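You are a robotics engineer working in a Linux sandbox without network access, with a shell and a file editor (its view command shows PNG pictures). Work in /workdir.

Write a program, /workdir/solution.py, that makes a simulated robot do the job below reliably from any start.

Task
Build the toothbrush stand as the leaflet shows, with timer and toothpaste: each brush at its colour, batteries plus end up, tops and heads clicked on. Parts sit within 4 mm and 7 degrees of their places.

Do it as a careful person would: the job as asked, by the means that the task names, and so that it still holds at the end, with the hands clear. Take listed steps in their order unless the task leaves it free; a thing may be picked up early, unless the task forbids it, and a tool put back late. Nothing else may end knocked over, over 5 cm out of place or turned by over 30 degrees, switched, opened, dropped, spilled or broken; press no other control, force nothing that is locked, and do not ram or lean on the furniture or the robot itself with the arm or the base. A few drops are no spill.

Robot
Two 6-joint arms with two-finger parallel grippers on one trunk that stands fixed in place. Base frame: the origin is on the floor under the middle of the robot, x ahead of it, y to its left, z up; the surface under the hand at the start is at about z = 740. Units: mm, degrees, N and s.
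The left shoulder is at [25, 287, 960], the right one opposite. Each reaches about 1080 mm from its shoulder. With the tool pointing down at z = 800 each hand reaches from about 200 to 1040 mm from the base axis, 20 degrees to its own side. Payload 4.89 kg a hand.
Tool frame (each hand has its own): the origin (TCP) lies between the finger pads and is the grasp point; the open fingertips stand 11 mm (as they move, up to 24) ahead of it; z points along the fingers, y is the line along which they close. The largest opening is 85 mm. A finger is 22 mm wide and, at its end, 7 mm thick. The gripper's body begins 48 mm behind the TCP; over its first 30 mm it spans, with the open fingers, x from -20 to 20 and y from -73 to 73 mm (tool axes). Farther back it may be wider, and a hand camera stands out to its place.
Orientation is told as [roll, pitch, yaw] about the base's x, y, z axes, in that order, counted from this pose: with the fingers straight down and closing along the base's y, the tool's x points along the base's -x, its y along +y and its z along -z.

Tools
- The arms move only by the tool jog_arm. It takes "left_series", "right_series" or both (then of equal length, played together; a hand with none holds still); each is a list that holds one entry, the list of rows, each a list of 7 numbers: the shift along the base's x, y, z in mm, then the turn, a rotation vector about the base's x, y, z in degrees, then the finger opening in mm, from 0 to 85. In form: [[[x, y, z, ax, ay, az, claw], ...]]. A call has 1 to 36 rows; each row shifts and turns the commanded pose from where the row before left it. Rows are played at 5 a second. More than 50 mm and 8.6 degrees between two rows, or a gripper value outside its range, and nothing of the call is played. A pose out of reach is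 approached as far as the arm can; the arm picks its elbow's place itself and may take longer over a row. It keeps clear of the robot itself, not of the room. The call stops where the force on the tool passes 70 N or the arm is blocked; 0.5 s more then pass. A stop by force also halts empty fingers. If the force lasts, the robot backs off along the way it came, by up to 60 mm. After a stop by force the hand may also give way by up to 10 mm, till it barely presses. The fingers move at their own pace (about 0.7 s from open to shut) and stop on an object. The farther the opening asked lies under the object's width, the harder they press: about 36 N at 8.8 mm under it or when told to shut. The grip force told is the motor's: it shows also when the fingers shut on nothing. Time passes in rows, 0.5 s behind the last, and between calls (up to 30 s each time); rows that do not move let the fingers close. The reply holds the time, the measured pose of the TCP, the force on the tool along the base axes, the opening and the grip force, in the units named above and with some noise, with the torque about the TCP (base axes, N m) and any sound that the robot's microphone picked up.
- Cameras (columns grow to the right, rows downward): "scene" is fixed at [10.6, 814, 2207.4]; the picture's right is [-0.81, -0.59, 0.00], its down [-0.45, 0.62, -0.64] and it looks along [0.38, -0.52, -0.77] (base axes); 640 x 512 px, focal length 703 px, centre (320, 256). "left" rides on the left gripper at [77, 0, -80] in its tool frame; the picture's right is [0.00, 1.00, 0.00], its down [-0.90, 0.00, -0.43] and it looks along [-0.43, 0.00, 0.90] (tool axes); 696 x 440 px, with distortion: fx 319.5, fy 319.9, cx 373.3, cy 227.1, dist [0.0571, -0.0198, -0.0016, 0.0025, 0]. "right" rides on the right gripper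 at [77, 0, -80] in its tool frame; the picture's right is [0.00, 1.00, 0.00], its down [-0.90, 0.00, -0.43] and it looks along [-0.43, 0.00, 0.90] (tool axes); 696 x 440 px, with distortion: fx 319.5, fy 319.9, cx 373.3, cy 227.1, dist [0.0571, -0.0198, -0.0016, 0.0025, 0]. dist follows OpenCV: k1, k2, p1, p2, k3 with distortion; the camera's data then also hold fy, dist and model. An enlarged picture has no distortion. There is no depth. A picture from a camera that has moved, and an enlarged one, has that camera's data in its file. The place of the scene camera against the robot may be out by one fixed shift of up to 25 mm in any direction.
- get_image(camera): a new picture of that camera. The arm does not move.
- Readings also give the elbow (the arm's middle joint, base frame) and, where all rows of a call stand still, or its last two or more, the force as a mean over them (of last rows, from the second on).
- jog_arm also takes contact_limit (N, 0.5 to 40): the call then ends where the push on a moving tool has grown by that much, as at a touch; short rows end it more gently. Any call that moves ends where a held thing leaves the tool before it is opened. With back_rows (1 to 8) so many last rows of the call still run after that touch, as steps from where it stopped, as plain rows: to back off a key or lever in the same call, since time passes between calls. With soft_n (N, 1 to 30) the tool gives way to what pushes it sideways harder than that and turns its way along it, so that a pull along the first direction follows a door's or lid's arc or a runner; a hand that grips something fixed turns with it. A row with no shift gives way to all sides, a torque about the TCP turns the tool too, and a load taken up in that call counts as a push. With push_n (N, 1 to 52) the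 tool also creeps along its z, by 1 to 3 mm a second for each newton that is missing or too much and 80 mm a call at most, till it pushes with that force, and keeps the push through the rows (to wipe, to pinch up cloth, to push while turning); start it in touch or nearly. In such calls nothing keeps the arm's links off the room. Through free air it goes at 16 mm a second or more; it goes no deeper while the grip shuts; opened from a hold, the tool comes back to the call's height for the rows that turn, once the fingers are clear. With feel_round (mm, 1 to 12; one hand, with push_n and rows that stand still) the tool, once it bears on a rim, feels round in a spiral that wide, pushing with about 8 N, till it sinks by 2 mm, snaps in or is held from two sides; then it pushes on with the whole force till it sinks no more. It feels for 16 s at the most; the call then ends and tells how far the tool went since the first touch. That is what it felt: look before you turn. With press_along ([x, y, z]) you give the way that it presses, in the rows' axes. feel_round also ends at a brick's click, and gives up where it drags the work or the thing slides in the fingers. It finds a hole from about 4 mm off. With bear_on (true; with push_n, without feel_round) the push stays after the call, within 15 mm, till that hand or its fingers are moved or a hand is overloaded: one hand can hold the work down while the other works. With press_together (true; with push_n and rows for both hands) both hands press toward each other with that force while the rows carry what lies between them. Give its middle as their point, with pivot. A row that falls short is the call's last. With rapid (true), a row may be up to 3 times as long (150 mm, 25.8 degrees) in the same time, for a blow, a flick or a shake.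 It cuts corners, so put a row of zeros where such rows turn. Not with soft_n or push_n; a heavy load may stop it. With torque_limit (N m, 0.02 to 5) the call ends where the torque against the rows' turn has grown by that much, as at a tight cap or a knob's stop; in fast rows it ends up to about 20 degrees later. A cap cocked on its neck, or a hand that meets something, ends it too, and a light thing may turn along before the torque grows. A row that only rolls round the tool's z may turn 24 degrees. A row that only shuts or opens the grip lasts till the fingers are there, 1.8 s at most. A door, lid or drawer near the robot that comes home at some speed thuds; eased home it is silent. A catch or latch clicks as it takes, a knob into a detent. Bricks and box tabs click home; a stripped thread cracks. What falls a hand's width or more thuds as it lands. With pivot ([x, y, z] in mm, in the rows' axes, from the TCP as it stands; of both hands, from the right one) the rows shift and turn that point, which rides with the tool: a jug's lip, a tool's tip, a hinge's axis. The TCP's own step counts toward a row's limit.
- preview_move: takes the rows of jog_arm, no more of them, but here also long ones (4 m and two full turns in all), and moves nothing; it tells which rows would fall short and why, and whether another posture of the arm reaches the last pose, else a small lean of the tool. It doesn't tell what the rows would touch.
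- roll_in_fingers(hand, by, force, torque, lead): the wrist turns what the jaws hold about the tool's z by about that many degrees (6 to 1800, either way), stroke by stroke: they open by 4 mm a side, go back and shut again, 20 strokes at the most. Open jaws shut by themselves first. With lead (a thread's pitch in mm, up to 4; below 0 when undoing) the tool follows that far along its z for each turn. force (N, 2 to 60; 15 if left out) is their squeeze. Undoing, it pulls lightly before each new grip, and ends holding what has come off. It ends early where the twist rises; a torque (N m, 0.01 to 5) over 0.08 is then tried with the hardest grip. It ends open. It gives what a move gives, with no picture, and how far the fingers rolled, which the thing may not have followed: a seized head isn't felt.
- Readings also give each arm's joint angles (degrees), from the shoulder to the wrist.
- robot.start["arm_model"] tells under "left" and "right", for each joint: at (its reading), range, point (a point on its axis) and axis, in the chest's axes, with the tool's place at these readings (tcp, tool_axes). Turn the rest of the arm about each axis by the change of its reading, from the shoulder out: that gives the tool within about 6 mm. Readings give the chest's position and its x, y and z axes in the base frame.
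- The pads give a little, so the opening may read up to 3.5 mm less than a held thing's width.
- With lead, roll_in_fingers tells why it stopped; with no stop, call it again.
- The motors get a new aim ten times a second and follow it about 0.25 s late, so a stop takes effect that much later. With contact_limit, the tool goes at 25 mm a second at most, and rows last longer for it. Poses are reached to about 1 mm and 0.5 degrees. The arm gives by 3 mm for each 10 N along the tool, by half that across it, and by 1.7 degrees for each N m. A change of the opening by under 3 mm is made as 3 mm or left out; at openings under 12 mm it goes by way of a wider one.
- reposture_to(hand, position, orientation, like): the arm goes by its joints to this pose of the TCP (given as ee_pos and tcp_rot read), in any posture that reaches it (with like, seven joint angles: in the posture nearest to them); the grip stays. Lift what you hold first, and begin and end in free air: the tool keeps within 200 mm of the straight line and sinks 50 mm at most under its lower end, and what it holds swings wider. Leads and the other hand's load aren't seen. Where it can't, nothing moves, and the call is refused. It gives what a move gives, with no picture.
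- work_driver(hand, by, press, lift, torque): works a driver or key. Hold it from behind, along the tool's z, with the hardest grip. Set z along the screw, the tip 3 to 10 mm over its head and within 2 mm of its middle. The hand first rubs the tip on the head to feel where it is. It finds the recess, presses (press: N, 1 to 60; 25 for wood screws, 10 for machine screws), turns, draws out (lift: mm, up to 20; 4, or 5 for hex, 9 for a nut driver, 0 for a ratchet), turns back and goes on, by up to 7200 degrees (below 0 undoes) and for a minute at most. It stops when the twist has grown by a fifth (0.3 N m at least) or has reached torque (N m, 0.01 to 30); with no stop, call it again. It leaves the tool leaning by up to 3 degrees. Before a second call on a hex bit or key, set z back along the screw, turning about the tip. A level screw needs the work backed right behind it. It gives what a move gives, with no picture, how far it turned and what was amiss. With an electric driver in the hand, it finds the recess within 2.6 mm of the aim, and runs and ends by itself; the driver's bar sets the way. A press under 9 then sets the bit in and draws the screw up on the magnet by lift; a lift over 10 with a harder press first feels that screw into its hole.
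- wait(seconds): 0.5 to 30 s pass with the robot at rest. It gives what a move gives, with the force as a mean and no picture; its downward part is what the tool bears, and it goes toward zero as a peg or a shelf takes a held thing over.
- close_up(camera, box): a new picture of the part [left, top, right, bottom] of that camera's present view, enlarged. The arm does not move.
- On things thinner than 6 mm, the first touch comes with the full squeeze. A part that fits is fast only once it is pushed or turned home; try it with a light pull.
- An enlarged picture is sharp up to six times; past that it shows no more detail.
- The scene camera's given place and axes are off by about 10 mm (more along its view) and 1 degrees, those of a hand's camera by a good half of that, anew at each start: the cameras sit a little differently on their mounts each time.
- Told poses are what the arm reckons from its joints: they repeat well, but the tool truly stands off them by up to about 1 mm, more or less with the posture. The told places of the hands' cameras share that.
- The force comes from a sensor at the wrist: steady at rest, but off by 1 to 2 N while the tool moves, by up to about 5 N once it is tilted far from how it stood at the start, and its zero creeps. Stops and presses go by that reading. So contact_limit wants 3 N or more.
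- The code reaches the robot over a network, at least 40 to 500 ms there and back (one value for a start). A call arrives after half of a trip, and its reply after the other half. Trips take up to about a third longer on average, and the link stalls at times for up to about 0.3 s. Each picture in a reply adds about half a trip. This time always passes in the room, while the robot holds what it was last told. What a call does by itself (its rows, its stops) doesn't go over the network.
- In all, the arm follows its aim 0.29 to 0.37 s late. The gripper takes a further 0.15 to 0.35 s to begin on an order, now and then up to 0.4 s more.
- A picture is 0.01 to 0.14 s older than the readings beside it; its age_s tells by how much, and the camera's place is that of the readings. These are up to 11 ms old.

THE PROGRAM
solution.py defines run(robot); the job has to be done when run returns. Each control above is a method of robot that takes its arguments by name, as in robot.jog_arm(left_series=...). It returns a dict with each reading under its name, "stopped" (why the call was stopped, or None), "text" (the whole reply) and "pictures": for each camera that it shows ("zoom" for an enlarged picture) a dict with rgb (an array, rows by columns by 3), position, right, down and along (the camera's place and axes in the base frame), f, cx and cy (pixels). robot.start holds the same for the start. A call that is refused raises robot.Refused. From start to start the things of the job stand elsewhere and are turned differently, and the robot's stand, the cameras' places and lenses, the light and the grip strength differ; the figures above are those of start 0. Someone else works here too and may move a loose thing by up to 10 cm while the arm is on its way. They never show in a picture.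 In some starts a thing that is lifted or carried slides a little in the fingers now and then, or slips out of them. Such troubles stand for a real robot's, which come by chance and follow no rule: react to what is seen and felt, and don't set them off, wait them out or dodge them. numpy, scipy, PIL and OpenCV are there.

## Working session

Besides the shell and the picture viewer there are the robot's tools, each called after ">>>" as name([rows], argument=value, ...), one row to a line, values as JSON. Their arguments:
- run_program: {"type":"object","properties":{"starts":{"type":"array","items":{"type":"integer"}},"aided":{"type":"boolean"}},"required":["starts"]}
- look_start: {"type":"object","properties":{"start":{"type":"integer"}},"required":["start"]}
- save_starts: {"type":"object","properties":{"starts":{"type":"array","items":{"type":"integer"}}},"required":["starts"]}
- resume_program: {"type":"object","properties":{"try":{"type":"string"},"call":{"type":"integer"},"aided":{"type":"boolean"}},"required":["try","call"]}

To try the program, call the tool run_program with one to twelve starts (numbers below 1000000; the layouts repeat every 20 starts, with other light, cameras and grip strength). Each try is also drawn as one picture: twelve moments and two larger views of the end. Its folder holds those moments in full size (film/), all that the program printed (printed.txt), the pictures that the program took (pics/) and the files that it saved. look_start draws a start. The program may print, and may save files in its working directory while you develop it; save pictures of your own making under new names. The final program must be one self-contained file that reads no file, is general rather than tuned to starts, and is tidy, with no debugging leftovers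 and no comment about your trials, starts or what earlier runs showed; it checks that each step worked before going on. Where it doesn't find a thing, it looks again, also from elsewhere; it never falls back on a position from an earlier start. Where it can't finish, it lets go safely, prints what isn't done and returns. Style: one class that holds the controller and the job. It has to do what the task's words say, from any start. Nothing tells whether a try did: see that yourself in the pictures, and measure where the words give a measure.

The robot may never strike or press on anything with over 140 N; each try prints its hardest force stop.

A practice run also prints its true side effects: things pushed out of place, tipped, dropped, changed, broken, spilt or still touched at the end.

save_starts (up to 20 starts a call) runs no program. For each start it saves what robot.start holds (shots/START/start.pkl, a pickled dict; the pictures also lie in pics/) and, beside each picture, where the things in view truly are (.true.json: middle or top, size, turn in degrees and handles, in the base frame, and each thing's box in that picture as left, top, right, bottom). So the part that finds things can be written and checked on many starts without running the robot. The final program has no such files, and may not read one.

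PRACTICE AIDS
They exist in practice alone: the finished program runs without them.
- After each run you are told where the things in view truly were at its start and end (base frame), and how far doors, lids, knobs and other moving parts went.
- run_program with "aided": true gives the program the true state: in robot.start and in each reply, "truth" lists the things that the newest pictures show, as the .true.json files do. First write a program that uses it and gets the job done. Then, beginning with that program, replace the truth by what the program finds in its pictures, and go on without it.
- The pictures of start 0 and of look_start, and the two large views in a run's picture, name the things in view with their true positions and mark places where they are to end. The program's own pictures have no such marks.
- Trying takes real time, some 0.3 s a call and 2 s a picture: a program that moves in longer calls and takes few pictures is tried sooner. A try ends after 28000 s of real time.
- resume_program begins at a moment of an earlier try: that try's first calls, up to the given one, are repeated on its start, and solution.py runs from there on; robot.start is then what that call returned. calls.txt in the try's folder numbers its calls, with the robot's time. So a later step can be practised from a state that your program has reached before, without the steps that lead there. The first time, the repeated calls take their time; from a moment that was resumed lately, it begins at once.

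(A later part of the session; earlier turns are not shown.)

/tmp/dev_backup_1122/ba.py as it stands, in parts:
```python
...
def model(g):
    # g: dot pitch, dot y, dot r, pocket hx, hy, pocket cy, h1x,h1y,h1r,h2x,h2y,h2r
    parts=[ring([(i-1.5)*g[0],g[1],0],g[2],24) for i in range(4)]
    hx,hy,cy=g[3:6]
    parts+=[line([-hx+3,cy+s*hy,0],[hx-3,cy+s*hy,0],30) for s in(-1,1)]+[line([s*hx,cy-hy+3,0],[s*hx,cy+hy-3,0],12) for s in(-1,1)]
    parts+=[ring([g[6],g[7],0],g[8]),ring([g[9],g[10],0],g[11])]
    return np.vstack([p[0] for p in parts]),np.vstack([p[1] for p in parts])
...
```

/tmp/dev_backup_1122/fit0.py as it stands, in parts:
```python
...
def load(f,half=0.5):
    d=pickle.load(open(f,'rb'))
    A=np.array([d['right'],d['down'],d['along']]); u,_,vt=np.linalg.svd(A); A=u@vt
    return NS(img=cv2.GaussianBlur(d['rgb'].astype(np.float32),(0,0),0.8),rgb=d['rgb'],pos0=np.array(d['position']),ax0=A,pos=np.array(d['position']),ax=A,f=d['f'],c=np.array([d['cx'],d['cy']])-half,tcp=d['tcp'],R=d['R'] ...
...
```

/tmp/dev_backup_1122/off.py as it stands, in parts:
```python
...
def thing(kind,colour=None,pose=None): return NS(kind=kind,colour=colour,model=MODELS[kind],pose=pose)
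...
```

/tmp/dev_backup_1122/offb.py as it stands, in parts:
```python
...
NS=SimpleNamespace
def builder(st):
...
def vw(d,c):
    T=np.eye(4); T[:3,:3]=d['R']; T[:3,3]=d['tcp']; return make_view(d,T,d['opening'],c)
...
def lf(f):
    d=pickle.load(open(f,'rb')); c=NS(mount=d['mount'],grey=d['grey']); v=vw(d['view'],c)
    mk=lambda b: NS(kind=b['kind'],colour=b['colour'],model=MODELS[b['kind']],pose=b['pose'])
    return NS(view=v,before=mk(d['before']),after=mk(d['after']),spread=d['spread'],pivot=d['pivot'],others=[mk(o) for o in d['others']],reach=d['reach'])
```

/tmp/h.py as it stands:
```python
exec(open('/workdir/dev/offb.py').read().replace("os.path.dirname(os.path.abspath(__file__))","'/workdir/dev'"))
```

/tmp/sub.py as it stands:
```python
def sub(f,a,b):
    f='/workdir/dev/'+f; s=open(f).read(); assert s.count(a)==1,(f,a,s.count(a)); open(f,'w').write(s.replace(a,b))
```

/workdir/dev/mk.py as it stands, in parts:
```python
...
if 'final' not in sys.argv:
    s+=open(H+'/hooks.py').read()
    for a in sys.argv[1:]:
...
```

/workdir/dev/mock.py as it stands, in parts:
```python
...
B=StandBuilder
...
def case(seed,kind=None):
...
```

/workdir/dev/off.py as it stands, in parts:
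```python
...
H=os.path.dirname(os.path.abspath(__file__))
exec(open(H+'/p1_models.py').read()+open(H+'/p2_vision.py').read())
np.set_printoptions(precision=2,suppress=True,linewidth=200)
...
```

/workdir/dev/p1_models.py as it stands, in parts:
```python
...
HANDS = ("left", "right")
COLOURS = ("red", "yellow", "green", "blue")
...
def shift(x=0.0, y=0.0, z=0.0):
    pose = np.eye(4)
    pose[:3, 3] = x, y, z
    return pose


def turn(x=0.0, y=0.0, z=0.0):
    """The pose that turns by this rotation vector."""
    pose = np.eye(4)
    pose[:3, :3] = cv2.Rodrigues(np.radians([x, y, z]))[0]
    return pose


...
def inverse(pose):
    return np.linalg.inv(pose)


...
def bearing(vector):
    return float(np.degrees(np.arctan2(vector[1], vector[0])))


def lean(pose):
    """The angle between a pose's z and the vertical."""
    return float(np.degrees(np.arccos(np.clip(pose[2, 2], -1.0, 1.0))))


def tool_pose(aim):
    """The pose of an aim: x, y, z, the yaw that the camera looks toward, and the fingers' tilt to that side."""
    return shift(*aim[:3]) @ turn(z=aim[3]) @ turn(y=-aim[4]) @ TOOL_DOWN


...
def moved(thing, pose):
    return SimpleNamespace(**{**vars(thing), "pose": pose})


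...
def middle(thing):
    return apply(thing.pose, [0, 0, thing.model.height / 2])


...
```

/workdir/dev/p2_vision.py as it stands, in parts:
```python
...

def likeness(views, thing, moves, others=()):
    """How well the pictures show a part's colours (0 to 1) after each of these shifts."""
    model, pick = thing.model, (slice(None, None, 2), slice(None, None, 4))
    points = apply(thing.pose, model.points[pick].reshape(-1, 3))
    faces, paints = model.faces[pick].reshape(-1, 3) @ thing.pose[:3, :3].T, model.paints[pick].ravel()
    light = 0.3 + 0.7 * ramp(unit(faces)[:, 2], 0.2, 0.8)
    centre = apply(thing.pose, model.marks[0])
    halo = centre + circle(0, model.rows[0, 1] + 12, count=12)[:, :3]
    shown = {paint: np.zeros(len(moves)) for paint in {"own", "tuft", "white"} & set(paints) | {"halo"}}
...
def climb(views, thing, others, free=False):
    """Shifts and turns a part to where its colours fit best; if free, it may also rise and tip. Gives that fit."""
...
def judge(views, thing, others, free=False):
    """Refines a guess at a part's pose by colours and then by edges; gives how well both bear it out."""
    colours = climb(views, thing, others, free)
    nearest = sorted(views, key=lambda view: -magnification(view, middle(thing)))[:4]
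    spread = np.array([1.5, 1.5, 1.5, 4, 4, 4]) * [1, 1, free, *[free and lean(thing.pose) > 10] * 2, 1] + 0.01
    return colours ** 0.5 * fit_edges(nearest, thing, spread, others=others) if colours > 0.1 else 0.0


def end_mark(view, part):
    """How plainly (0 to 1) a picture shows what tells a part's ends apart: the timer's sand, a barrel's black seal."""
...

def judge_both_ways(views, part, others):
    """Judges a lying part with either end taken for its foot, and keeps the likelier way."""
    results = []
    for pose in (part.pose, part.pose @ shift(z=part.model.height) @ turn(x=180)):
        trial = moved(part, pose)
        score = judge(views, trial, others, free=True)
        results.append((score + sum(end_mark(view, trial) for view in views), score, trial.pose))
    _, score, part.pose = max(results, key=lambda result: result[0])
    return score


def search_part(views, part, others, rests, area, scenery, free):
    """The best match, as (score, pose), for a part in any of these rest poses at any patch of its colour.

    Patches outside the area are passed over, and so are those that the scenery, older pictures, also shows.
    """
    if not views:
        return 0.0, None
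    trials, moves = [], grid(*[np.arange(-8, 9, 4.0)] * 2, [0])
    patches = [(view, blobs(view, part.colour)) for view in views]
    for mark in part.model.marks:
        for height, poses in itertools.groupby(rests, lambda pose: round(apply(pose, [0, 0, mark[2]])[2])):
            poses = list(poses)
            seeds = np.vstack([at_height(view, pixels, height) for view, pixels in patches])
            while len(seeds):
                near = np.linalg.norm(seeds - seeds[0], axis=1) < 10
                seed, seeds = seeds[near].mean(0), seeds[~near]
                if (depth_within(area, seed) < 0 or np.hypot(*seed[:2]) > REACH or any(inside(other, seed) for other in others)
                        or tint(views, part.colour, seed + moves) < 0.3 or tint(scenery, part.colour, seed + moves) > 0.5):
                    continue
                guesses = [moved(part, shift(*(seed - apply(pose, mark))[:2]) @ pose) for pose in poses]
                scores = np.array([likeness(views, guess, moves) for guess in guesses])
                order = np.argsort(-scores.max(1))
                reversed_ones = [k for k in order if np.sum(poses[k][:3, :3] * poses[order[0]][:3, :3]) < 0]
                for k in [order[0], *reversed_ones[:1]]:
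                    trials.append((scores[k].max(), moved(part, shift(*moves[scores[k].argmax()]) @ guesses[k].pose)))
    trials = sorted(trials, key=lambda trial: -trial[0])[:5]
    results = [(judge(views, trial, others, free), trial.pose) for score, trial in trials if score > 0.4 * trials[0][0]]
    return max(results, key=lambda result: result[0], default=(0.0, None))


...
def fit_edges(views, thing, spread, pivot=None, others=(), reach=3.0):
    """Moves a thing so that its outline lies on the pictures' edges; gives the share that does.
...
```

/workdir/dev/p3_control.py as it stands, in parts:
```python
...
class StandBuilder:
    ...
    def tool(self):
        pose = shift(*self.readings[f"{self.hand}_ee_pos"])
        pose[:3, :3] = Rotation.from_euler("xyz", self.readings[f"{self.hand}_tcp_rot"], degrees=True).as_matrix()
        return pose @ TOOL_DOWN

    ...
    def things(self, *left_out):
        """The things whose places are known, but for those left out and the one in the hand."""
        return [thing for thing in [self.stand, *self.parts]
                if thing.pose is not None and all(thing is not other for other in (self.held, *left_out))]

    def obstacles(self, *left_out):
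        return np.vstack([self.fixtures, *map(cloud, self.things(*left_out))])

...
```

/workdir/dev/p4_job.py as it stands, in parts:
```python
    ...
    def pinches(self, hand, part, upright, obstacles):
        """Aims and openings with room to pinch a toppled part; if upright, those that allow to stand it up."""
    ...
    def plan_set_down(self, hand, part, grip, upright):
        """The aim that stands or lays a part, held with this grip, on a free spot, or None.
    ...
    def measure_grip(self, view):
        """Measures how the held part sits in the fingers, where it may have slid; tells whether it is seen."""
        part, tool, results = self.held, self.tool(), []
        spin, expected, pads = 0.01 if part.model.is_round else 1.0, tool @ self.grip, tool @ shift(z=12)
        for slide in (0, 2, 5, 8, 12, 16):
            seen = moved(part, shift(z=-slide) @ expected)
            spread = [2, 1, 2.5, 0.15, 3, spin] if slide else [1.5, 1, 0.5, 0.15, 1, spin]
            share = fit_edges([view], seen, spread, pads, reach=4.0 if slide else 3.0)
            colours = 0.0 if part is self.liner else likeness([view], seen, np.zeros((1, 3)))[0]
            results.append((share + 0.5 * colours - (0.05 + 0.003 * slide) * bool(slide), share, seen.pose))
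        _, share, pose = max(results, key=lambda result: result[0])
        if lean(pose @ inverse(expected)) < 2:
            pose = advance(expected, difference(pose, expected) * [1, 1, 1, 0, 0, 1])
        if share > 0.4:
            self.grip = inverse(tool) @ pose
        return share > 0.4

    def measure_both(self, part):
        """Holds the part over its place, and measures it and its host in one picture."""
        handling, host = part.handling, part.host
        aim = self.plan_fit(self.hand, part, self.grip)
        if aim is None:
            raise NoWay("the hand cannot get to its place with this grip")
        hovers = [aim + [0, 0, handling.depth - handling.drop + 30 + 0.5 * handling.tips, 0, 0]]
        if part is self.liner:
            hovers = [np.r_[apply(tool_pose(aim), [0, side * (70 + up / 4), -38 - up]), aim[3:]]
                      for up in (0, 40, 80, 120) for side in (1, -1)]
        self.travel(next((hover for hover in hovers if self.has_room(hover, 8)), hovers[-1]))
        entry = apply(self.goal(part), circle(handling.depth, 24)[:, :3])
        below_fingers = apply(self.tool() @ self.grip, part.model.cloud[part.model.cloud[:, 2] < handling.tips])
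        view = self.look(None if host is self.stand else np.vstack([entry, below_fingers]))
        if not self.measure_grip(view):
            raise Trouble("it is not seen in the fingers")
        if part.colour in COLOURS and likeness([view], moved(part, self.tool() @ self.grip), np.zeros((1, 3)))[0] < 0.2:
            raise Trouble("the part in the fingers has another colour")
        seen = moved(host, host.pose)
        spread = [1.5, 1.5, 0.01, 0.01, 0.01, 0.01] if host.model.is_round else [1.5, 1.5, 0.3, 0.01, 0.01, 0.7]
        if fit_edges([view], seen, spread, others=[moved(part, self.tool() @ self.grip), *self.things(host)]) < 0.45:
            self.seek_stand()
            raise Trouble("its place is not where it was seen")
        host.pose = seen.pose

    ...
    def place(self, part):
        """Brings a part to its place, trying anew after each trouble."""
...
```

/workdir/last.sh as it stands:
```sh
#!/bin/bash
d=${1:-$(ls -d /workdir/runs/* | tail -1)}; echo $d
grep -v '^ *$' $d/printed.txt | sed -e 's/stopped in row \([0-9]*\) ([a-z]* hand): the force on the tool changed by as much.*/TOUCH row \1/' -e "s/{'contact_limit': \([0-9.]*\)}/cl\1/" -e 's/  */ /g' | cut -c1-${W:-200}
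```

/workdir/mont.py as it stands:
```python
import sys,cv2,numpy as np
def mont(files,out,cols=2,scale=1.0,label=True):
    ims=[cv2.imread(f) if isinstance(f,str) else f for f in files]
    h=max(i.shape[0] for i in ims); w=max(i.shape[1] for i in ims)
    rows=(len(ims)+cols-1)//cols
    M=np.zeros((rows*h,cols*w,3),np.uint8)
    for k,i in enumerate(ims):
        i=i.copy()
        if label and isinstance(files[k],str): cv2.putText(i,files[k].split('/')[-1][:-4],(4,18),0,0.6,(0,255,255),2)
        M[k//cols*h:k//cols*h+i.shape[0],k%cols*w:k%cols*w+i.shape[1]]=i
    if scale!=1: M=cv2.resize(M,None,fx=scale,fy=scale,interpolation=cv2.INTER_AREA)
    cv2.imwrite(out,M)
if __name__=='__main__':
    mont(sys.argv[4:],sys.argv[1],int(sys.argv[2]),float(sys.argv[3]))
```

>>> run_program(starts=[136,129,133,131], aided=true)

```text
start 136: the program ran to its end; ended at 764 s after 343 calls; force stops 0; side effects: none; picture: runs/034_start136/film.png
truly, at the start (base frame, mm): stone stand middle [687.0, -28.0, 753.0], turned -71.0 degrees; white liner middle [511.0, -120.0, 756.0], turned 82.0 degrees; red brush barrel middle [560.0, 91.0, 769.0], turned 69.0 degrees; brush battery middle [620.0, 453.0, 765.0], turned 141.0 degrees; yellow brush barrel middle [847.0, 146.0, 769.0], turned 157.0 degrees; brush battery middle [629.0, 331.0, 765.0], turned -57.0 degrees; green brush barrel middle [823.0, 346.0, 769.0], turned -79.0 degrees; brush battery middle [846.0, 17.0, 765.0], turned 123.0 degrees; blue brush barrel middle [592.0, 258.0, 769.0], turned -153.0 degrees; brush battery middle [888.0, 54.0, 765.0], turned 88.0 degrees; sand timer middle [496.0, 78.0, 782.0], turned -161.0 degrees; mint toothpaste middle [478.0, -283.0, 800.0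], turned 173.0 degrees; red motor top middle [611.0, -346.0, 751.0], turned -58.0 degrees; red brush head middle [709.0, -459.0, 789.0], turned -123.0 degrees; yellow motor top middle [616.0, -495.0, 751.0], turned 3.0 degrees; yellow brush head middle [733.0, -422.0, 789.0], turned -123.0 degrees
truly, at the end (base frame, mm): stone stand middle [687.0, -28.0, 753.0], turned -71.0 degrees; white liner middle [686.0, -27.0, 762.0], turned 109.0 degrees; red brush barrel middle [659.0, 50.0, 779.0], turned 112.0 degrees; brush battery middle [620.0, 453.0, 765.0], turned 141.0 degrees; yellow brush barrel middle [676.0, -1.0, 779.0], turned -56.0 degrees; brush battery middle [629.0, 331.0, 765.0], turned -57.0 degrees; green brush barrel middle [694.0, -53.0, 779.0], turned -139.0 degrees; brush battery middle [846.0, 17.0, 765.0], turned 123.0 degrees; blue brush barrel middle [713.0, -105.0, 779.0], turned 54.0 degrees; brush battery middle [888.0, 54.0, 765.0], turned 88.0 degrees; sand timer middle [496.0, 78.0, 782.0], turned -161.0 degrees; mint toothpaste middle [478.0, -283.0, 800.0], turned 173.0 degrees; red motor top middle [611.0, -346.0, 751.0], turned -58.0 degrees; red brush head middle [709.0, -459.0, 789.0], turned -123.0 degrees; yellow motor top middle [616.0, -495.0, 751.0], turned 3.0 degrees; yellow brush head middle [733.0, -422.0, 789.0], turned -123.0 degrees

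start 129: the program ran to its end; ended at 867 s after 376 calls; force stops 0; side effects: none; picture: runs/034_start129/film.png
truly, at the start (base frame, mm): stone stand middle [543.0, -5.0, 753.0], turned -90.0 degrees; white liner middle [425.0, -81.0, 756.0], turned -69.0 degrees; red brush barrel middle [687.0, 175.0, 769.0], turned -66.0 degrees; brush battery middle [552.0, 234.0, 765.0], turned 136.0 degrees; yellow brush barrel middle [514.0, 311.0, 769.0], turned -27.0 degrees; brush battery middle [691.0, -8.0, 765.0], turned 59.0 degrees; green brush barrel middle [449.0, 206.0, 769.0], turned -114.0 degrees; brush battery middle [614.0, 75.0, 765.0], turned -4.0 degrees; blue brush barrel middle [533.0, 453.0, 769.0], turned -12.0 degrees; brush battery middle [762.0, 353.0, 765.0], turned 127.0 degrees; sand timer middle [367.0, 236.0, 782.0], turned 177.0 degrees; mint toothpaste middle [394.0, -347.0, 800.0], turned 171.0 degrees; red motor top middle [595.0, -316.0, 751.0], turned -106.0 degrees; red brush head middle [660.0, -418.0, 789.0], turned -89.0 degrees; yellow motor top middle [464.0, -493.0, 751.0], turned -40.0 degrees; yellow brush head middle [659.0, -374.0, 789.0], turned -89.0 degrees
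truly, at the end (base frame, mm): stone stand middle [543.0, -5.0, 753.0], turned -90.0 degrees; white liner middle [542.0, -5.0, 762.0], turned 90.0 degrees; red brush barrel middle [542.0, 77.0, 779.0], turned 179.0 degrees; brush battery middle [552.0, 234.0, 765.0], turned 136.0 degrees; yellow brush barrel middle [542.0, 22.0, 779.0], turned 85.0 degrees; brush battery middle [691.0, -8.0, 765.0], turned 59.0 degrees; green brush barrel middle [542.0, -32.0, 779.0], turned 80.0 degrees; brush battery middle [614.0, 75.0, 765.0], turned -4.0 degrees; blue brush barrel middle [542.0, -88.0, 779.0], turned 123.0 degrees; brush battery middle [762.0, 353.0, 765.0], turned 127.0 degrees; sand timer middle [367.0, 236.0, 782.0], turned 177.0 degrees; mint toothpaste middle [394.0, -347.0, 800.0], turned 171.0 degrees; red motor top middle [595.0, -316.0, 751.0], turned -106.0 degrees; red brush head middle [660.0, -418.0, 789.0], turned -89.0 degrees; yellow motor top middle [464.0, -493.0, 751.0], turned -40.0 degrees; yellow brush head middle [659.0, -374.0, 789.0], turned -89.0 degrees

start 133: the program ran to its end; ended at 843 s after 368 calls; force stops 0; side effects: none; picture: runs/034_start133/film.png
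truly, at the start (base frame, mm): stone stand middle [467.0, -24.0, 753.0], turned -88.0 degrees; white liner middle [366.0, -35.0, 756.0], turned -96.0 degrees; red brush barrel middle [369.0, 113.0, 769.0], turned -38.0 degrees; brush battery middle [525.0, 198.0, 765.0], turned -40.0 degrees; yellow brush barrel middle [310.0, 164.0, 769.0], turned 10.0 degrees; brush battery middle [362.0, 153.0, 765.0], turned -85.0 degrees; green brush barrel middle [417.0, 331.0, 769.0], turned 140.0 degrees; brush battery middle [428.0, 243.0, 765.0], turned 21.0 degrees; blue brush barrel middle [590.0, 16.0, 769.0], turned 68.0 degrees; brush battery middle [466.0, 413.0, 765.0], turned 3.0 degrees; sand timer middle [306.0, 22.0, 782.0], turned 95.0 degrees; mint toothpaste middle [412.0, -249.0, 800.0], turned 31.0 degrees; red motor top middle [522.0, -389.0, 751.0], turned 177.0 degrees; red brush head middle [626.0, -454.0, 789.0], turned -87.0 degrees; yellow motor top middle [462.0, -546.0, 751.0], turned 67.0 degrees; yellow brush head middle [624.0, -410.0, 789.0], turned -87.0 degrees
truly, at the end (base frame, mm): stone stand middle [467.0, -24.0, 753.0], turned -88.0 degrees; white liner middle [466.0, -24.0, 762.0], turned -88.0 degrees; red brush barrel middle [464.0, 58.0, 779.0], turned 150.0 degrees; brush battery middle [525.0, 198.0, 765.0], turned -40.0 degrees; yellow brush barrel middle [465.0, 3.0, 779.0], turned -85.0 degrees; brush battery middle [362.0, 153.0, 765.0], turned -85.0 degrees; green brush barrel middle [467.0, -51.0, 779.0], turned 172.0 degrees; brush battery middle [428.0, 243.0, 765.0], turned 21.0 degrees; blue brush barrel middle [469.0, -108.0, 779.0], turned 162.0 degrees; brush battery middle [466.0, 413.0, 765.0], turned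 3.0 degrees; sand timer middle [303.0, 19.0, 782.0], turned 95.0 degrees; mint toothpaste middle [412.0, -249.0, 800.0], turned 31.0 degrees; red motor top middle [522.0, -389.0, 751.0], turned 177.0 degrees; red brush head middle [626.0, -454.0, 789.0], turned -87.0 degrees; yellow motor top middle [462.0, -546.0, 751.0], turned 67.0 degrees; yellow brush head middle [624.0, -410.0, 789.0], turned -87.0 degrees

start 131: the program ran to its end; ended at 645 s after 351 calls; force stops 0; side effects: none; picture: runs/034_start131/film.png
truly, at the start (base frame, mm): stone stand middle [632.0, -98.0, 753.0], turned -92.0 degrees; white liner middle [748.0, 45.0, 756.0], turned 92.0 degrees; red brush barrel middle [886.0, 401.0, 769.0], turned 97.0 degrees; brush battery middle [604.0, 167.0, 765.0], turned -134.0 degrees; yellow brush barrel middle [525.0, 17.0, 769.0], turned 95.0 degrees; brush battery middle [825.0, 51.0, 765.0], turned 161.0 degrees; green brush barrel middle [518.0, 263.0, 769.0], turned 25.0 degrees; brush battery middle [642.0, 311.0, 765.0], turned 155.0 degrees; blue brush barrel middle [513.0, 448.0, 769.0], turned -107.0 degrees; brush battery middle [831.0, 0.0, 765.0], turned -81.0 degrees; sand timer middle [518.0, 178.0, 782.0], turned -141.0 degrees; mint toothpaste middle [536.0, -243.0, 800.0], turned -121.0 degrees; red motor top middle [504.0, -379.0, 751.0], turned -167.0 degrees; red brush head middle [754.0, -473.0, 789.0], turned -95.0 degrees; yellow motor top middle [660.0, -495.0, 751.0], turned -108.0 degrees; yellow brush head middle [758.0, -430.0, 789.0], turned -95.0 degrees
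truly, at the end (base frame, mm): stone stand middle [632.0, -98.0, 753.0], turned -92.0 degrees; white liner middle [632.0, -98.0, 762.0], turned 88.0 degrees; red brush barrel middle [634.0, -16.0, 779.0], turned 92.0 degrees; brush battery middle [604.0, 167.0, 765.0], turned -134.0 degrees; yellow brush barrel middle [632.0, -70.0, 779.0], turned 155.0 degrees; brush battery middle [825.0, 51.0, 765.0], turned 161.0 degrees; green brush barrel middle [631.0, -125.0, 779.0], turned -83.0 degrees; brush battery middle [642.0, 311.0, 765.0], turned 155.0 degrees; blue brush barrel middle [629.0, -181.0, 779.0], turned 85.0 degrees; brush battery middle [831.0, 0.0, 765.0], turned -81.0 degrees; sand timer middle [518.0, 178.0, 782.0], turned -141.0 degrees; mint toothpaste middle [536.0, -243.0, 800.0], turned -121.0 degrees; red motor top middle [504.0, -379.0, 751.0], turned -167.0 degrees; red brush head middle [754.0, -473.0, 789.0], turned -95.0 degrees; yellow motor top middle [660.0, -495.0, 751.0], turned -108.0 degrees; yellow brush head middle [758.0, -430.0, 789.0], turned -95.0 degrees
```

```bash
cd /workdir; for d in runs/034_*; do echo "## $d"; W=150 ./last.sh $d | grep -E 'both ways|^the |DROPPED|grasp_barrel' | sed -e 's/moved \[[^]]*\] //' -e 's/ from \[.*//' | cut -c1-140; done
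```

```text
## runs/034_start129
 f006_grasp_barrel_red share 0.98 at [687.69 175.23 740.21] vs truth [0.51 0.18 0.21] yaw 0.0/-66.0 tilt 0.4/0
DROPPED the red barrel
the red barrel: it slipped out of the fingers
 both ways 3 score 0.90 [0.64, 0.64, 0.55]
 f009_grasp_barrel_red share 0.89 at [622.79 147.1 747.5 ] vs truth [ 0.42 0.69 -0.35] yaw -159.9/-82.0 tilt 51.
 both ways 3 score 0.74 [0.59, 0.63, 0.61]
 f012_grasp_barrel_red share 0.91 at [725.43 136.12 751.65] vs truth [-0.17 0.11 0.55] yaw 134.3/119.0 tilt 9
 f015_grasp_barrel_red share 0.96 at [752.19 148.69 740.2 ] vs truth [ 0.04 -0.35 0.2 ] yaw 90.8/-180.0 tilt 0.3
the red barrel: the part in the fingers has another colour
 f021_grasp_barrel_yellow share 0.98 at [514.59 311.15 740.23] vs truth [0.41 0.12 0.23] yaw -0.0/-27.0 tilt 0
DROPPED the yellow barrel
the yellow barrel: it slipped out of the fingers
 both ways 3 score 0.35 [0.64, 0.52, 0.71]
 f024_grasp_barrel_yellow share 0.52 at [482.33 258.41 753.56] vs truth [-2.68 4.13 0.46] yaw -60.2/34.0 tilt 94
 f027_grasp_barrel_yellow share 0.98 at [464.42 307.29 740.16] vs truth [0.28 0.28 0.16] yaw -149.9/41.0 tilt 
 f032_grasp_barrel_green share 0.97 at [449.74 205.06 740.16] vs truth [ 0.53 -0.96 0.16] yaw 0.0/-114.0 tilt
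DROPPED the green barrel
the green barrel: it slipped out of the fingers
 both ways 3 score 0.82 [0.22, 0.59, 0.6]
 f035_grasp_barrel_green share 0.79 at [442.27 87.86 751.71] vs truth [0.28 0.39 0.26] yaw -1.9/-92.0 tilt 90.9/91
 f038_grasp_barrel_green share 0.97 at [413.63 87.4 740.17] vs truth [ 0.45 -0.67 0.17] yaw -0.2/125.0 tilt 0
 f043_grasp_barrel_blue share 0.99 at [533.09 452.31 740.22] vs truth [-0.11 -0.73 0.22] yaw -0.0/-12.0 tilt 0
DROPPED the blue barrel
the blue barrel: it slipped out of the fingers
 both ways 3 score 0.84 [0.65, 0.64, 0.61]
 f046_grasp_barrel_blue share 0.80 at [493.32 213.25 751.15] vs truth [-0.25 -0.37 -0.77] yaw -125.5/-69.0 tilt
 both ways 3 score 0.39 [0.58, 0.59, 0.65]
 f049_grasp_barrel_blue share 0.61 at [467.27 359.39 746.64] vs truth [ 1.27 -0.77 -4.41] yaw 122.4/90.0 ti
 f052_grasp_barrel_blue share 0.99 at [495.74 364.87 740.26] vs truth [ 0.57 -0.17 0.25] yaw -59.8/79.0 tilt 0
## runs/034_start131
 f006_grasp_barrel_red share 0.98 at [886.12 401.59 739.69] vs truth [-0.05 0.61 -0.31] yaw 0.0/97.0 tilt 0.
DROPPED the red barrel
the red barrel: it slipped out of the fingers
 both ways 2 score 0.77 [0.64, 0.57]
 f009_grasp_barrel_red share 0.82 at [825.22 240.29 750.49] vs truth [ 0.16 0.65 -1.07] yaw -143.9/123.0 tilt 9
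 both ways 2 score 0.81 [0.63, 0.61]
 f012_grasp_barrel_red share 0.88 at [899.14 331.23 750.44] vs truth [-0.43 0.23 -0.65] yaw -50.7/179.0 tilt 9
 f015_grasp_barrel_red share 0.98 at [898.02 360.67 739.72] vs truth [-0.13 0.67 -0.28] yaw -29.9/94.0 tilt 0.
 f020_grasp_barrel_yellow share 0.98 at [524.96 17.2 739.87] vs truth [-0.18 0.19 -0.13] yaw 0.0/95.0 tilt 0
DROPPED the yellow barrel
the yellow barrel: it slipped out of the fingers
 f022_grasp_barrel_yellow share 0.98 at [536.95 -12.78 739.66] vs truth [-0.19 0.22 -0.34] yaw 0.0/112.0 til
 f027_grasp_barrel_green share 0.98 at [517.95 262.78 739.9 ] vs truth [-0.19 -0.2 -0.11] yaw 0.0/25.0 tilt 0
DROPPED the green barrel
the green barrel: it slipped out of the fingers
 both ways 3 score 0.85 [0.03, 0.58, 0.6]
 f030_grasp_barrel_green share 0.86 at [523.45 99.25 750.6 ] vs truth [ 0.17 0.81 -0.64] yaw 13.3/103.0 tilt 90.5/
 f033_grasp_barrel_green share 0.97 at [518.46 91.91 739.9 ] vs truth [-0.68 -0.08 -0.1 ] yaw 0.1/-125.0 tilt
 f038_grasp_barrel_blue share 0.98 at [512. 448.24 739.85] vs truth [-1.16 0.25 -0.15] yaw 0.0/-107.0 tilt 
DROPPED the blue barrel
the blue barrel: it slipped out of the fingers
 both ways 3 score 0.37 [0.62, 0.61, 0.6]
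 f041_grasp_barrel_blue share 0.48 at [697.23 232.37 762.49] vs truth [-1.37 -0.42 2.41] yaw 103.7/-175.0 til
 both ways 2 score 0.43 [0.63, 0.61]
 f044_grasp_barrel_blue share 0.19 at [906.4 327.46 760.6 ] vs truth [-1.05 -1.1 0.6 ] yaw 92.8/170.0 tilt 10
the blue barrel: it is no longer there
 both ways 2 score 0.81 [0.61, 0.6]
 f047_grasp_barrel_blue share 0.89 at [910.58 330.64 750.37] vs truth [-0.44 0.8 -0.97] yaw 105.5/170.0 tilt 90.
 f050_grasp_barrel_blue share 0.98 at [907.5 300.33 739.72] vs truth [-0.66 0.34 -0.28] yaw 59.9/43.0 tilt 
## runs/034_start133
 f006_grasp_barrel_red share 0.96 at [369.85 112.98 740.01] vs truth [ 0.76 -0.19 0.01] yaw 0.0/-38.0 tilt 0.4
DROPPED the red barrel
the red barrel: it slipped out of the fingers
 both ways 3 score 0.80 [0.1, 0.6, 0.62]
 f009_grasp_barrel_red share 0.85 at [369.21 52.72 751.38] vs truth [ 0.35 -0.13 0.57] yaw -160.5/-48.0 tilt 89
 both ways 3 score 0.78 [0.61, 0.64, 0.62]
 f012_grasp_barrel_red share 0.90 at [ 622.57 -168.07 749.61] vs truth [-0.11 -0.87 -1.44] yaw 59.6/151.0 ti
 f015_grasp_barrel_red share 0.98 at [ 636.59 -143.86 739.65] vs truth [-0.66 0.14 -0.35] yaw 119.9/149.0 tilt 0
 f020_grasp_barrel_yellow share 0.97 at [310.96 164.12 740.08] vs truth [0.82 0.16 0.07] yaw 0.0/10.0 tilt 0.
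DROPPED the yellow barrel
the yellow barrel: it slipped out of the fingers
 f022_grasp_barrel_yellow share 0.97 at [348.31 108.37 740.55] vs truth [1.12 0.33 0.55] yaw 0.0/-12.0 tilt 0.4
 f027_grasp_barrel_green share 0.99 at [418.14 331.62 740.1 ] vs truth [0.96 0.64 0.1 ] yaw 0.0/140.0 tilt 0.4
DROPPED the green barrel
the green barrel: it slipped out of the fingers
 both ways 3 score 0.82 [0.49, 0.59, 0.6]
 f030_grasp_barrel_green share 0.84 at [367.57 200.99 751.38] vs truth [ 0.33 -0.09 -0.05] yaw -17.3/69.0 til
 both ways 3 score 0.47 [0.53, 0.55, 0.5]
 f033_grasp_barrel_green share 0.94 at [365.29 335.54 751.81] vs truth [ 0.16 -0.45 0.69] yaw 91.6/179.0 tilt 
 f036_grasp_barrel_green share 0.99 at [366.84 303.87 740.01] vs truth [ 0.68 -0.12 0.01] yaw -89.8/-146.0 ti
 f041_grasp_barrel_blue share 0.99 at [590.71 15.81 740.26] vs truth [ 0.56 -0.15 0.26] yaw 0.0/68.0 tilt 0.3
DROPPED the blue barrel
the blue barrel: it slipped out of the fingers
 both ways 3 score 0.77 [0.58, 0.63, 0.65]
 f044_grasp_barrel_blue share 0.87 at [567.38 -13.75 751.05] vs truth [0.38 0.49 0.33] yaw 5.5/94.0 tilt 89.4/91
 both ways 3 score 0.63 [0.55, 0.64, 0.58]
 f047_grasp_barrel_blue share 0.56 at [590.65 -20.16 752.61] vs truth [ 2.22 -2.13 -0.66] yaw 118.3/31.0 t
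 f050_grasp_barrel_blue share 0.96 at [607.13 -43.54 740.23] vs truth [0.98 0.49 0.23] yaw 60.3/116.0 tilt 0.3
## runs/034_start136
 f006_grasp_barrel_red share 0.99 at [559.75 90.59 740.23] vs truth [-0.36 -0.38 0.23] yaw 0.0/69.0 tilt 0.2
DROPPED the red barrel
the red barrel: it slipped out of the fingers
 both ways 3 score 0.40 [0.57, 0.64, 0.68]
 f009_grasp_barrel_red share 0.48 at [533.09 143.85 751.97] vs truth [-2.77 2.78 -0.2 ] yaw -43.2/-121.0 tilt 
 f012_grasp_barrel_red share 0.98 at [509.02 183.33 740.35] vs truth [-0.07 0.35 0.35] yaw 0.1/103.0 tilt 0.2
 f017_grasp_barrel_yellow share 0.99 at [847.49 146.43 740.41] vs truth [0.41 0.43 0.41] yaw 0.0/157.0 tilt 0.
DROPPED the yellow barrel
the yellow barrel: it slipped out of the fingers
 both ways 3 score 0.73 [0.67, 0.68, 0.68]
 f020_grasp_barrel_yellow share 0.88 at [741.27 85.76 750.08] vs truth [ 0.2 0.99 -0.23] yaw 59.5/147.0 tilt 
 f023_grasp_barrel_yellow share 0.99 at [759.2 111.69 740.46] vs truth [ 0.11 -0.31 0.46] yaw -119.8/-30.0 til
 f028_grasp_barrel_green share 0.99 at [823.46 345.82 740.38] vs truth [ 0.36 -0.2 0.38] yaw 0.0/-79.0 tilt 0.
DROPPED the green barrel
the green barrel: it slipped out of the fingers
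 both ways 3 score 0.64 [0.6, 0.6, 0.59]
 f031_grasp_barrel_green share 0.71 at [792.43 146.04 750.26] vs truth [0.42 0.58 0.47] yaw -64.6/-145.0 tilt 
 both ways 2 score 0.41 [0.61, 0.59]
 f034_grasp_barrel_green share 0.49 at [884.04 294.46 752.77] vs truth [ 0.34 -3.46 -0.27] yaw 96.4/179.0 tilt
 f037_grasp_barrel_green share 0.98 at [886.86 264.14 740.36] vs truth [0.76 0.13 0.36] yaw -60.3/-114.0 tilt 0
 f042_grasp_barrel_blue share 0.99 at [592.29 258.14 740.28] vs truth [0.17 0.14 0.28] yaw 0.0/-153.0 tilt 0.2
DROPPED the blue barrel
the blue barrel: it slipped out of the fingers
 both ways 3 score 0.81 [0.6, 0.65, 0.65]
 f045_grasp_barrel_blue share 0.88 at [603.78 146.79 751.54] vs truth [-0.17 0.37 -0.47] yaw -108.1/-170.0 til
 f048_grasp_barrel_blue share 0.99 at [575.28 200.67 740.44] vs truth [ 0.18 -0.33 0.44] yaw 0.1/80.0 tilt 0.2
```

```bash
cd /workdir; W=200 ./last.sh runs/034_start129 | grep -B3 -A4 'another colour' | grep -v '^ #'; cat > /tmp/t13.py <<'EOF'
exec(open('/tmp/h.py').read())
def j0(views,t,others): return judge(views,t,others,True)
def mk(reaches,spread):
    def j(views,thing,others):
        colours = climb(views, thing, others, True)
        for r in reaches: sh=fit_edges(views,thing,spread,others=others,reach=r)
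        return colours**.5*sh
    return j
def j3(views,thing,others):
    res=[]
    for free in (False,True):
        t=moved(thing,thing.pose); c=climb(views,t,others,free)
        for r in (6,3): sh=fit_edges(views,t,[3,3,3,6,6,6],others=others,reach=r)
        res.append((c**.5*sh,t.pose))
    s,thing.pose=max(res,key=lambda r:r[0]); return s
J=[j0,mk((6,3),[3,3,3,6,6,6]),mk((8,4,2),[4,4,4,8,8,8]),j3]
for f in sorted(glob.glob('/workdir/runs/034_*/both_*.pkl')):
    d=pickle.load(open(f,'rb')); b=builder(d['state']); views=[vw(v,b.cameras[v['hand']]) for v in d['views']]; p=b.parts[d['index']]
    tr=[t for t in d['truth'] if p.kind in t['name'] and (p.colour not in COLOURS or p.colour in t['name'])]
    tr=min(tr,key=lambda t:np.linalg.norm(middle(p)-t['centre'])); out=[]
    for j in J:
        t=moved(p,d['before']['pose']); t0=time.time(); s=j(views,t,b.things(p))
        out.append('%.2f e%.1f t%3.0f'%(s,np.linalg.norm(middle(t)-tr['centre']),lean(t.pose)-tr['tilt']))
    print(f[23:],p.colour[:3],' | '.join(out))
EOF
python /tmp/t13.py; python mont.py /tmp/m.jpg 2 0.8 runs/034_start129/f016*.jpg runs/034_start129/f017*.jpg
```

```text
 f016_measure_grip_barrel_red share 0.97 moved [ 0.44 -0.12 0.06 0.04 -0.49 -0. ] at [543.46 76.55 823.36] vs truth [ 0.31 -0.42 -0.64] yaw 89.8/179.0 tilt 0.3/0
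 grip True [-0.95 -0.34 54.43] axis [ 0.1 0.1 -57.3] x [ 1.03 57.29 0.1 ] colour 0.18
the red barrel: the part in the fingers has another colour
 f017_measure_grip_barrel_red share 0.98 moved [ 0.04 -0.03 0.03 0.03 -0.54 0. ] at [543.67 77.31 823.6 ] vs truth [ 0.24 -0.6 -0.4 ] yaw 89.8/179.0 tilt 0.9/0
 grip True [-0.99 -0.37 54.41] axis [ 0.1 0.1 -57.3] x [ 1.03 57.29 0.1 ] colour 0.44
 f018_measure_both_liner_None share 0.93 moved [-1.18 -0.09 -0.03 0. 0. -0.08] at [542. -5.3 746.52] vs truth [-1. -0.3 0.52] yaw -90.2/90.0 tilt 0.0/0
129/both_121.pkl red 0.90 e0.4 t -1 | 0.91 e0.4 t -1 | 0.91 e0.4 t -1 | 0.91 e0.4 t -1
129/both_141.pkl red 0.74 e0.3 t -1 | 0.73 e0.2 t -2 | 0.73 e0.2 t -2 | 0.74 e0.2 t -2
129/both_205.pkl yel 0.35 e6.5 t  5 | 0.78 e1.2 t -0 | 0.78 e1.1 t -1 | 0.79 e1.2 t -0
129/both_265.pkl gre 0.82 e0.2 t  0 | 0.82 e0.2 t  0 | 0.81 e0.3 t -0 | 0.82 e0.2 t  0
129/both_328.pkl blu 0.84 e0.9 t -0 | 0.84 e0.9 t -0 | 0.84 e0.9 t -0 | 0.84 e0.9 t -0
129/both_347.pkl blu 0.39 e6.0 t  0 | 0.72 e1.0 t  0 | 0.72 e1.0 t  0 | 0.73 e1.0 t  0
131/both_108.pkl red 0.77 e1.3 t -0 | 0.76 e1.4 t -2 | 0.76 e1.4 t -2 | 0.76 e1.4 t -2
131/both_123.pkl red 0.81 e1.3 t  0 | 0.79 e1.3 t  0 | 0.80 e1.3 t  0 | 0.80 e1.3 t  0
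131/both_226.pkl gre 0.85 e0.9 t -1 | 0.85 e0.9 t -1 | 0.84 e0.9 t -1 | 0.85 e0.9 t -1
131/both_289.pkl blu 0.37 e3.4 t 18 | 0.70 e1.8 t  4 | 0.80 e0.5 t  0 | 0.77 e0.7 t  2
131/both_305.pkl blu 0.43 e2.5 t 17 | 0.69 e1.8 t 11 | 0.70 e1.7 t 11 | 0.69 e1.8 t 11
131/both_321.pkl blu 0.81 e1.3 t -0 | 0.81 e1.3 t -0 | 0.60 e1.2 t-12 | 0.81 e1.3 t -0
133/both_119.pkl red 0.80 e0.6 t -1 | 0.79 e0.5 t -1 | 0.79 e0.5 t -1 | 0.79 e0.5 t -1
133/both_141.pkl red 0.78 e1.9 t -2 | 0.76 e1.9 t -2 | 0.77 e1.9 t -2 | 0.76 e1.9 t -2
133/both_242.pkl gre 0.82 e0.4 t  0 | 0.82 e0.4 t  0 | 0.83 e0.3 t  0 | 0.82 e0.3 t  0
133/both_260.pkl gre 0.47 e2.6 t  1 | 0.80 e0.6 t  0 | 0.79 e0.5 t  0 | 0.80 e0.6 t  0
133/both_320.pkl blu 0.77 e0.6 t -1 | 0.76 e0.6 t -1 | 0.76 e0.6 t -1 | 0.77 e0.6 t -1
133/both_338.pkl blu 0.63 e2.5 t  5 | 0.83 e1.1 t -1 | 0.83 e1.1 t -1 | 0.83 e1.1 t -1
136/both_111.pkl red 0.40 e3.7 t  0 | 0.78 e0.7 t  1 | 0.78 e0.7 t  1 | 0.79 e0.8 t  1
136/both_173.pkl yel 0.73 e0.9 t -2 | 0.76 e0.5 t -1 | 0.77 e0.5 t -1 | 0.77 e0.5 t -1
136/both_235.pkl gre 0.64 e1.1 t -4 | 0.77 e0.8 t  0 | 0.77 e0.9 t  1 | 0.77 e0.8 t  1
136/both_252.pkl gre 0.41 e3.6 t  3 | 0.79 e0.5 t -0 | 0.69 e2.8 t 11 | 0.80 e0.5 t -0
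136/both_313.pkl blu 0.81 e0.8 t  0 | 0.81 e0.9 t  0 | 0.81 e0.9 t  0 | 0.81 e0.9 t  0
```

View /tmp/m.jpg

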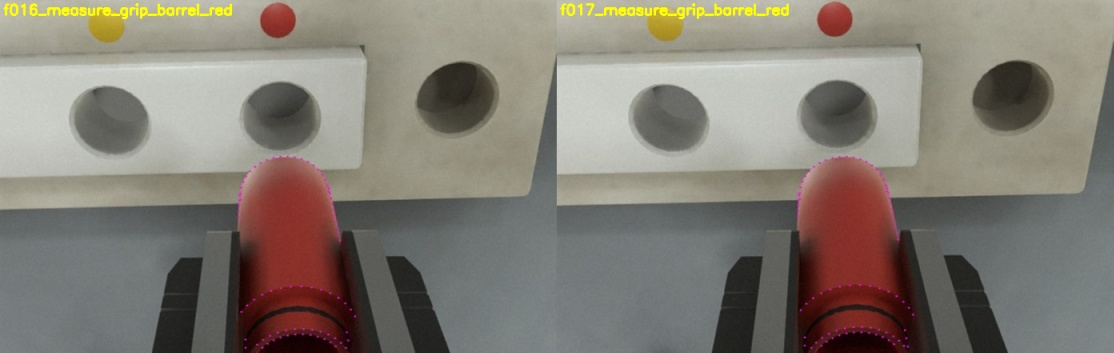

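```bash
cd /workdir/dev; python - <<'EOF'
exec(open('/tmp/sub.py').read())
s=open('p2_vision.py').read(); i=s.index('def judge_both_ways'); j=s.index('def search_part(')
sub('p2_vision.py',s[i:j],'''def measure_lying(views, part, others):
    """Measures a lying part in close-ups, with either end taken for its foot; gives how well the likelier way fits."""
    results = []
    for pose, free in itertools.product([part.pose, part.pose @ shift(z=part.model.height) @ turn(x=180)], (False, True)):
        trial = moved(part, pose)
        colours = climb(views, trial, others, free)
        for reach in (6.0, 3.0):
            score = colours ** 0.5 * fit_edges(views, trial, [3, 3, 3, 6, 6, 6], others=others, reach=reach)
        results.append((score + sum(end_mark(view, trial) > 0.3 for view in views), score, trial.pose))
    _, score, part.pose = max(results, key=lambda result: result[0])
    return score


def has_other_colour(view, part):
    """Whether a picture shows a part of a brush in another brush's colour."""
    fits = {colour: likeness([view], SimpleNamespace(**{**vars(part), "colour": colour}))[0] for colour in COLOURS}
    return max(fits.values()) > fits[part.colour] + 0.1


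''')
sub('p2_vision.py','def likeness(views, thing, moves, others=()):','def likeness(views, thing, moves=np.zeros((1, 3)), others=()):')
sub('p4_job.py','judge_both_ways','measure_lying')
sub('p4_job.py','likeness([view], seen, np.zeros((1, 3)))[0]','likeness([view], seen)[0]')
sub('p4_job.py','likeness([view], moved(part, self.tool() @ self.grip), np.zeros((1, 3)))[0] < 0.2:','has_other_colour(view, moved(part, self.tool() @ self.grip)):')
for f in ('hooks.py','mock.py'):
    s=open(f).read().replace('judge_both_ways','measure_lying'); open(f,'w').write(s)
sub('hooks.py',"(who == 'judge' and sys._getframe(2).f_code.co_name != 'measure_lying')","who in ('judge', 'measure_lying')")
EOF
cat > /tmp/t14.py <<'EOF'
exec(open('/tmp/h.py').read())
import collections; r=collections.defaultdict(list)
for f in sorted(glob.glob('/workdir/runs/03[24]_*/f*_measure_grip_*.pkl')):
    d=lf(f); p=d.after
    if p.colour not in COLOURS or lean(d.view.tool)<160: continue
    r[p.kind].append((has_other_colour(d.view,p),np.mean([has_other_colour(d.view,NS(**{**vars(p),'colour':c})) for c in COLOURS if c!=p.colour])))
for k,v in r.items(): print(k,len(v),np.mean(v,0))
EOF
python /tmp/t14.py; python mock.py 64,101,78,88,112
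```

```text
barrel 41 [0. 1.]
top 23 [0. 1.]
head 20 [0. 1.]
OK 64 115 paste [ 541. -164.] L gap 30 r0 r0 r0 r0 r0 r0 r0 r45 r0 {'there is no room to take it': 1, 'the hand cannot get to its place with this grip': 1}  8s
OK 101 110 paste [ 384. -300.] L gap 109 r0 r0 r0 r0 r45 r0 {'the hand cannot get to its place with this grip': 1, 'there is no room to set it down': 1}  10s
FAIL 78 121 top [ 771. -224.] L gap 16  {'there is no room to take it': 10}  3s
FAIL 88 115 head [631. -67.] L gap 8  {'there is no room to take it': 10}  5s
FAIL 112 t19 paste [618. -64.] U gap 2  {'there is no room to take it': 10}  0s<string>:298: RuntimeWarning: invalid value encountered in sqrt
```

```bash
cd /workdir/dev; cat > /tmp/t15.py <<'EOF'
import sys
__name__='m'
exec(open('/workdir/dev/mock.py').read())
_su=B.stand_up
def su(s,part):
    print('stand_up at',middle(part).round(),'lean %.0f head %.0f'%(lean(part.pose),bearing(part.pose[:3,2])),'x',part.pose[:3,0].round(2),'y',part.pose[:3,1].round(2))
    for hand in HANDS:
        for aim,op in s.pinches(hand,part,True,s.obstacles(part)):
            print('   ',hand,aim.round(),round(op),s.plan_set_down(hand, part, inverse(tool_pose(aim)) @ part.pose, True))
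    _su(s,part)
B.stand_up=su
_g2=B.grasp
def g(s,part,aim,opening,above): print('  grasp',s.hand,aim.round(),round(opening)); _g2(s,part,aim,opening,above)
B.grasp=g
for seed in map(int,sys.argv[1].split(',')):
    b,part,f=case(seed); print('##',seed,part.kind,middle(part).round())
    try: b.place(part)
    except DeadEnd: pass
EOF
python /tmp/t15.py 64,101 2>&1 | cut -c1-160
```

```text
<string>:298: RuntimeWarning: invalid value encountered in sqrt
## 64 paste [ 541. -164.  748.]
stand_up at [ 541. -164.  748.] lean 98 head 3 x [-0.05  1.   -0.  ] y [0.13 0.01 0.99]
    left [ 508. -166.  768. -177.   35.] 49 [ 527.28 -222.25  764.55 -150.    -62.5 ]
  grasp right [ 503. -166.  766.    3.    0.] 49
stand_up at [ 575. -264.  751.] lean 98 head 0 x [-0.  1. -0.] y [0.13 0.   0.99]
    right [ 546. -264.  767.    0.  -45.] 50 None
  grasp right [ 538. -264.  766.    0.    0.] 49
stand_up at [ 585. -264.  751.] lean 98 head 0 x [-0.  1. -0.] y [0.13 0.   0.99]
    right [ 556. -264.  767.    0.  -45.] 50 None
  grasp right [ 547. -264.  766.    0.    0.] 49
the paste: there is no room to take it
stand_up at [ 594. -264.  751.] lean 98 head 0 x [-0.  1. -0.] y [0.13 0.   0.99]
    right [ 565. -264.  767.    0.  -45.] 50 None
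  grasp right [ 557. -264.  766.    0.    0.] 49
stand_up at [ 604. -314.  751.] lean 98 head 0 x [-0.  1. -0.] y [0.13 0.   0.99]
    right [ 575. -314.  767.    0.  -45.] 50 None
  grasp right [ 566. -314.  766.    0.    0.] 49
stand_up at [ 613. -339.  751.] lean 98 head 0 x [-0.  1. -0.] y [0.13 0.   0.99]
    right [ 584. -339.  767.    0.  -45.] 50 None
  grasp right [ 575. -339.  766.    0.    0.] 49
  grasp right [ 717. -389.  742.   90.    0.] 23
the paste: the hand cannot get to its place with this grip
stand_up at [ 623. -499.  751.] lean 98 head -90 x [ 1.  0. -0.] y [ 0.   -0.13  0.99]
    right [ 623. -470.  767.  -90.  -45.] 50 None
    right [ 623. -470.  767.   90.   45.] 50 [ 634.98 -498.97  769.32    0.    -52.5 ]
    right [ 623. -466.  768.   90.   35.] 49 [ 635.64 -498.97  764.87    0.    -62.5 ]
  grasp right [ 623. -470.  767.   90.   45.] 50
  grasp right [ 623. -499.  869.   90.    0.] 23
## 101 paste [ 384. -300.  748.]
stand_up at [ 384. -300.  748.] lean 98 head -106 x [ 0.96 -0.28 -0.  ] y [-0.04 -0.13  0.99]
    left [ 393. -268.  768.   74.   35.] 49 [ 370.25 -307.77  764.55 -150.    -62.5 ]
  grasp right [ 394. -264.  766. -106.    0.] 49
stand_up at [ 443. -300.  751.] lean 98 head -0 x [ 0.  1. -0.] y [0.13 0.   0.99]
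    left [ 410. -300.  768. -180.   35.] 49 [ 431.93 -306.5   764.87 -150.    -62.5 ]
    right [ 414. -300.  767.    0.  -45.] 50 None
  grasp right [ 406. -300.  766.    0.    0.] 49
stand_up at [ 503. -300.  751.] lean 98 head -0 x [ 0.  1. -0.] y [0.13 0.   0.99]
    right [ 474. -300.  767.    0.  -45.] 50 None
  grasp right [ 465. -300.  766.    0.    0.] 49
  grasp right [ 581. -300.  742.  -90.    0.] 15
the paste: the hand cannot get to its place with this grip
the paste: there is no room to set it down
stand_up at [ 382. -552.  751.] lean 98 head -120 x [ 0.87 -0.5  -0.  ] y [-0.07 -0.11  0.99]
    right [ 397. -527.  767. -120.  -45.] 50 None
    right [ 397. -527.  767.   60.   45.] 50 [ 394.75 -551.52  769.32    0.    -52.5 ]
    right [ 399. -523.  768.   60.   35.] 49 [ 395.41 -551.52  764.87    0.    -62.5 ]
  grasp right [ 397. -527.  767.   60.   45.] 50
  grasp right [ 382. -552.  869.   90.    0.] 23
```

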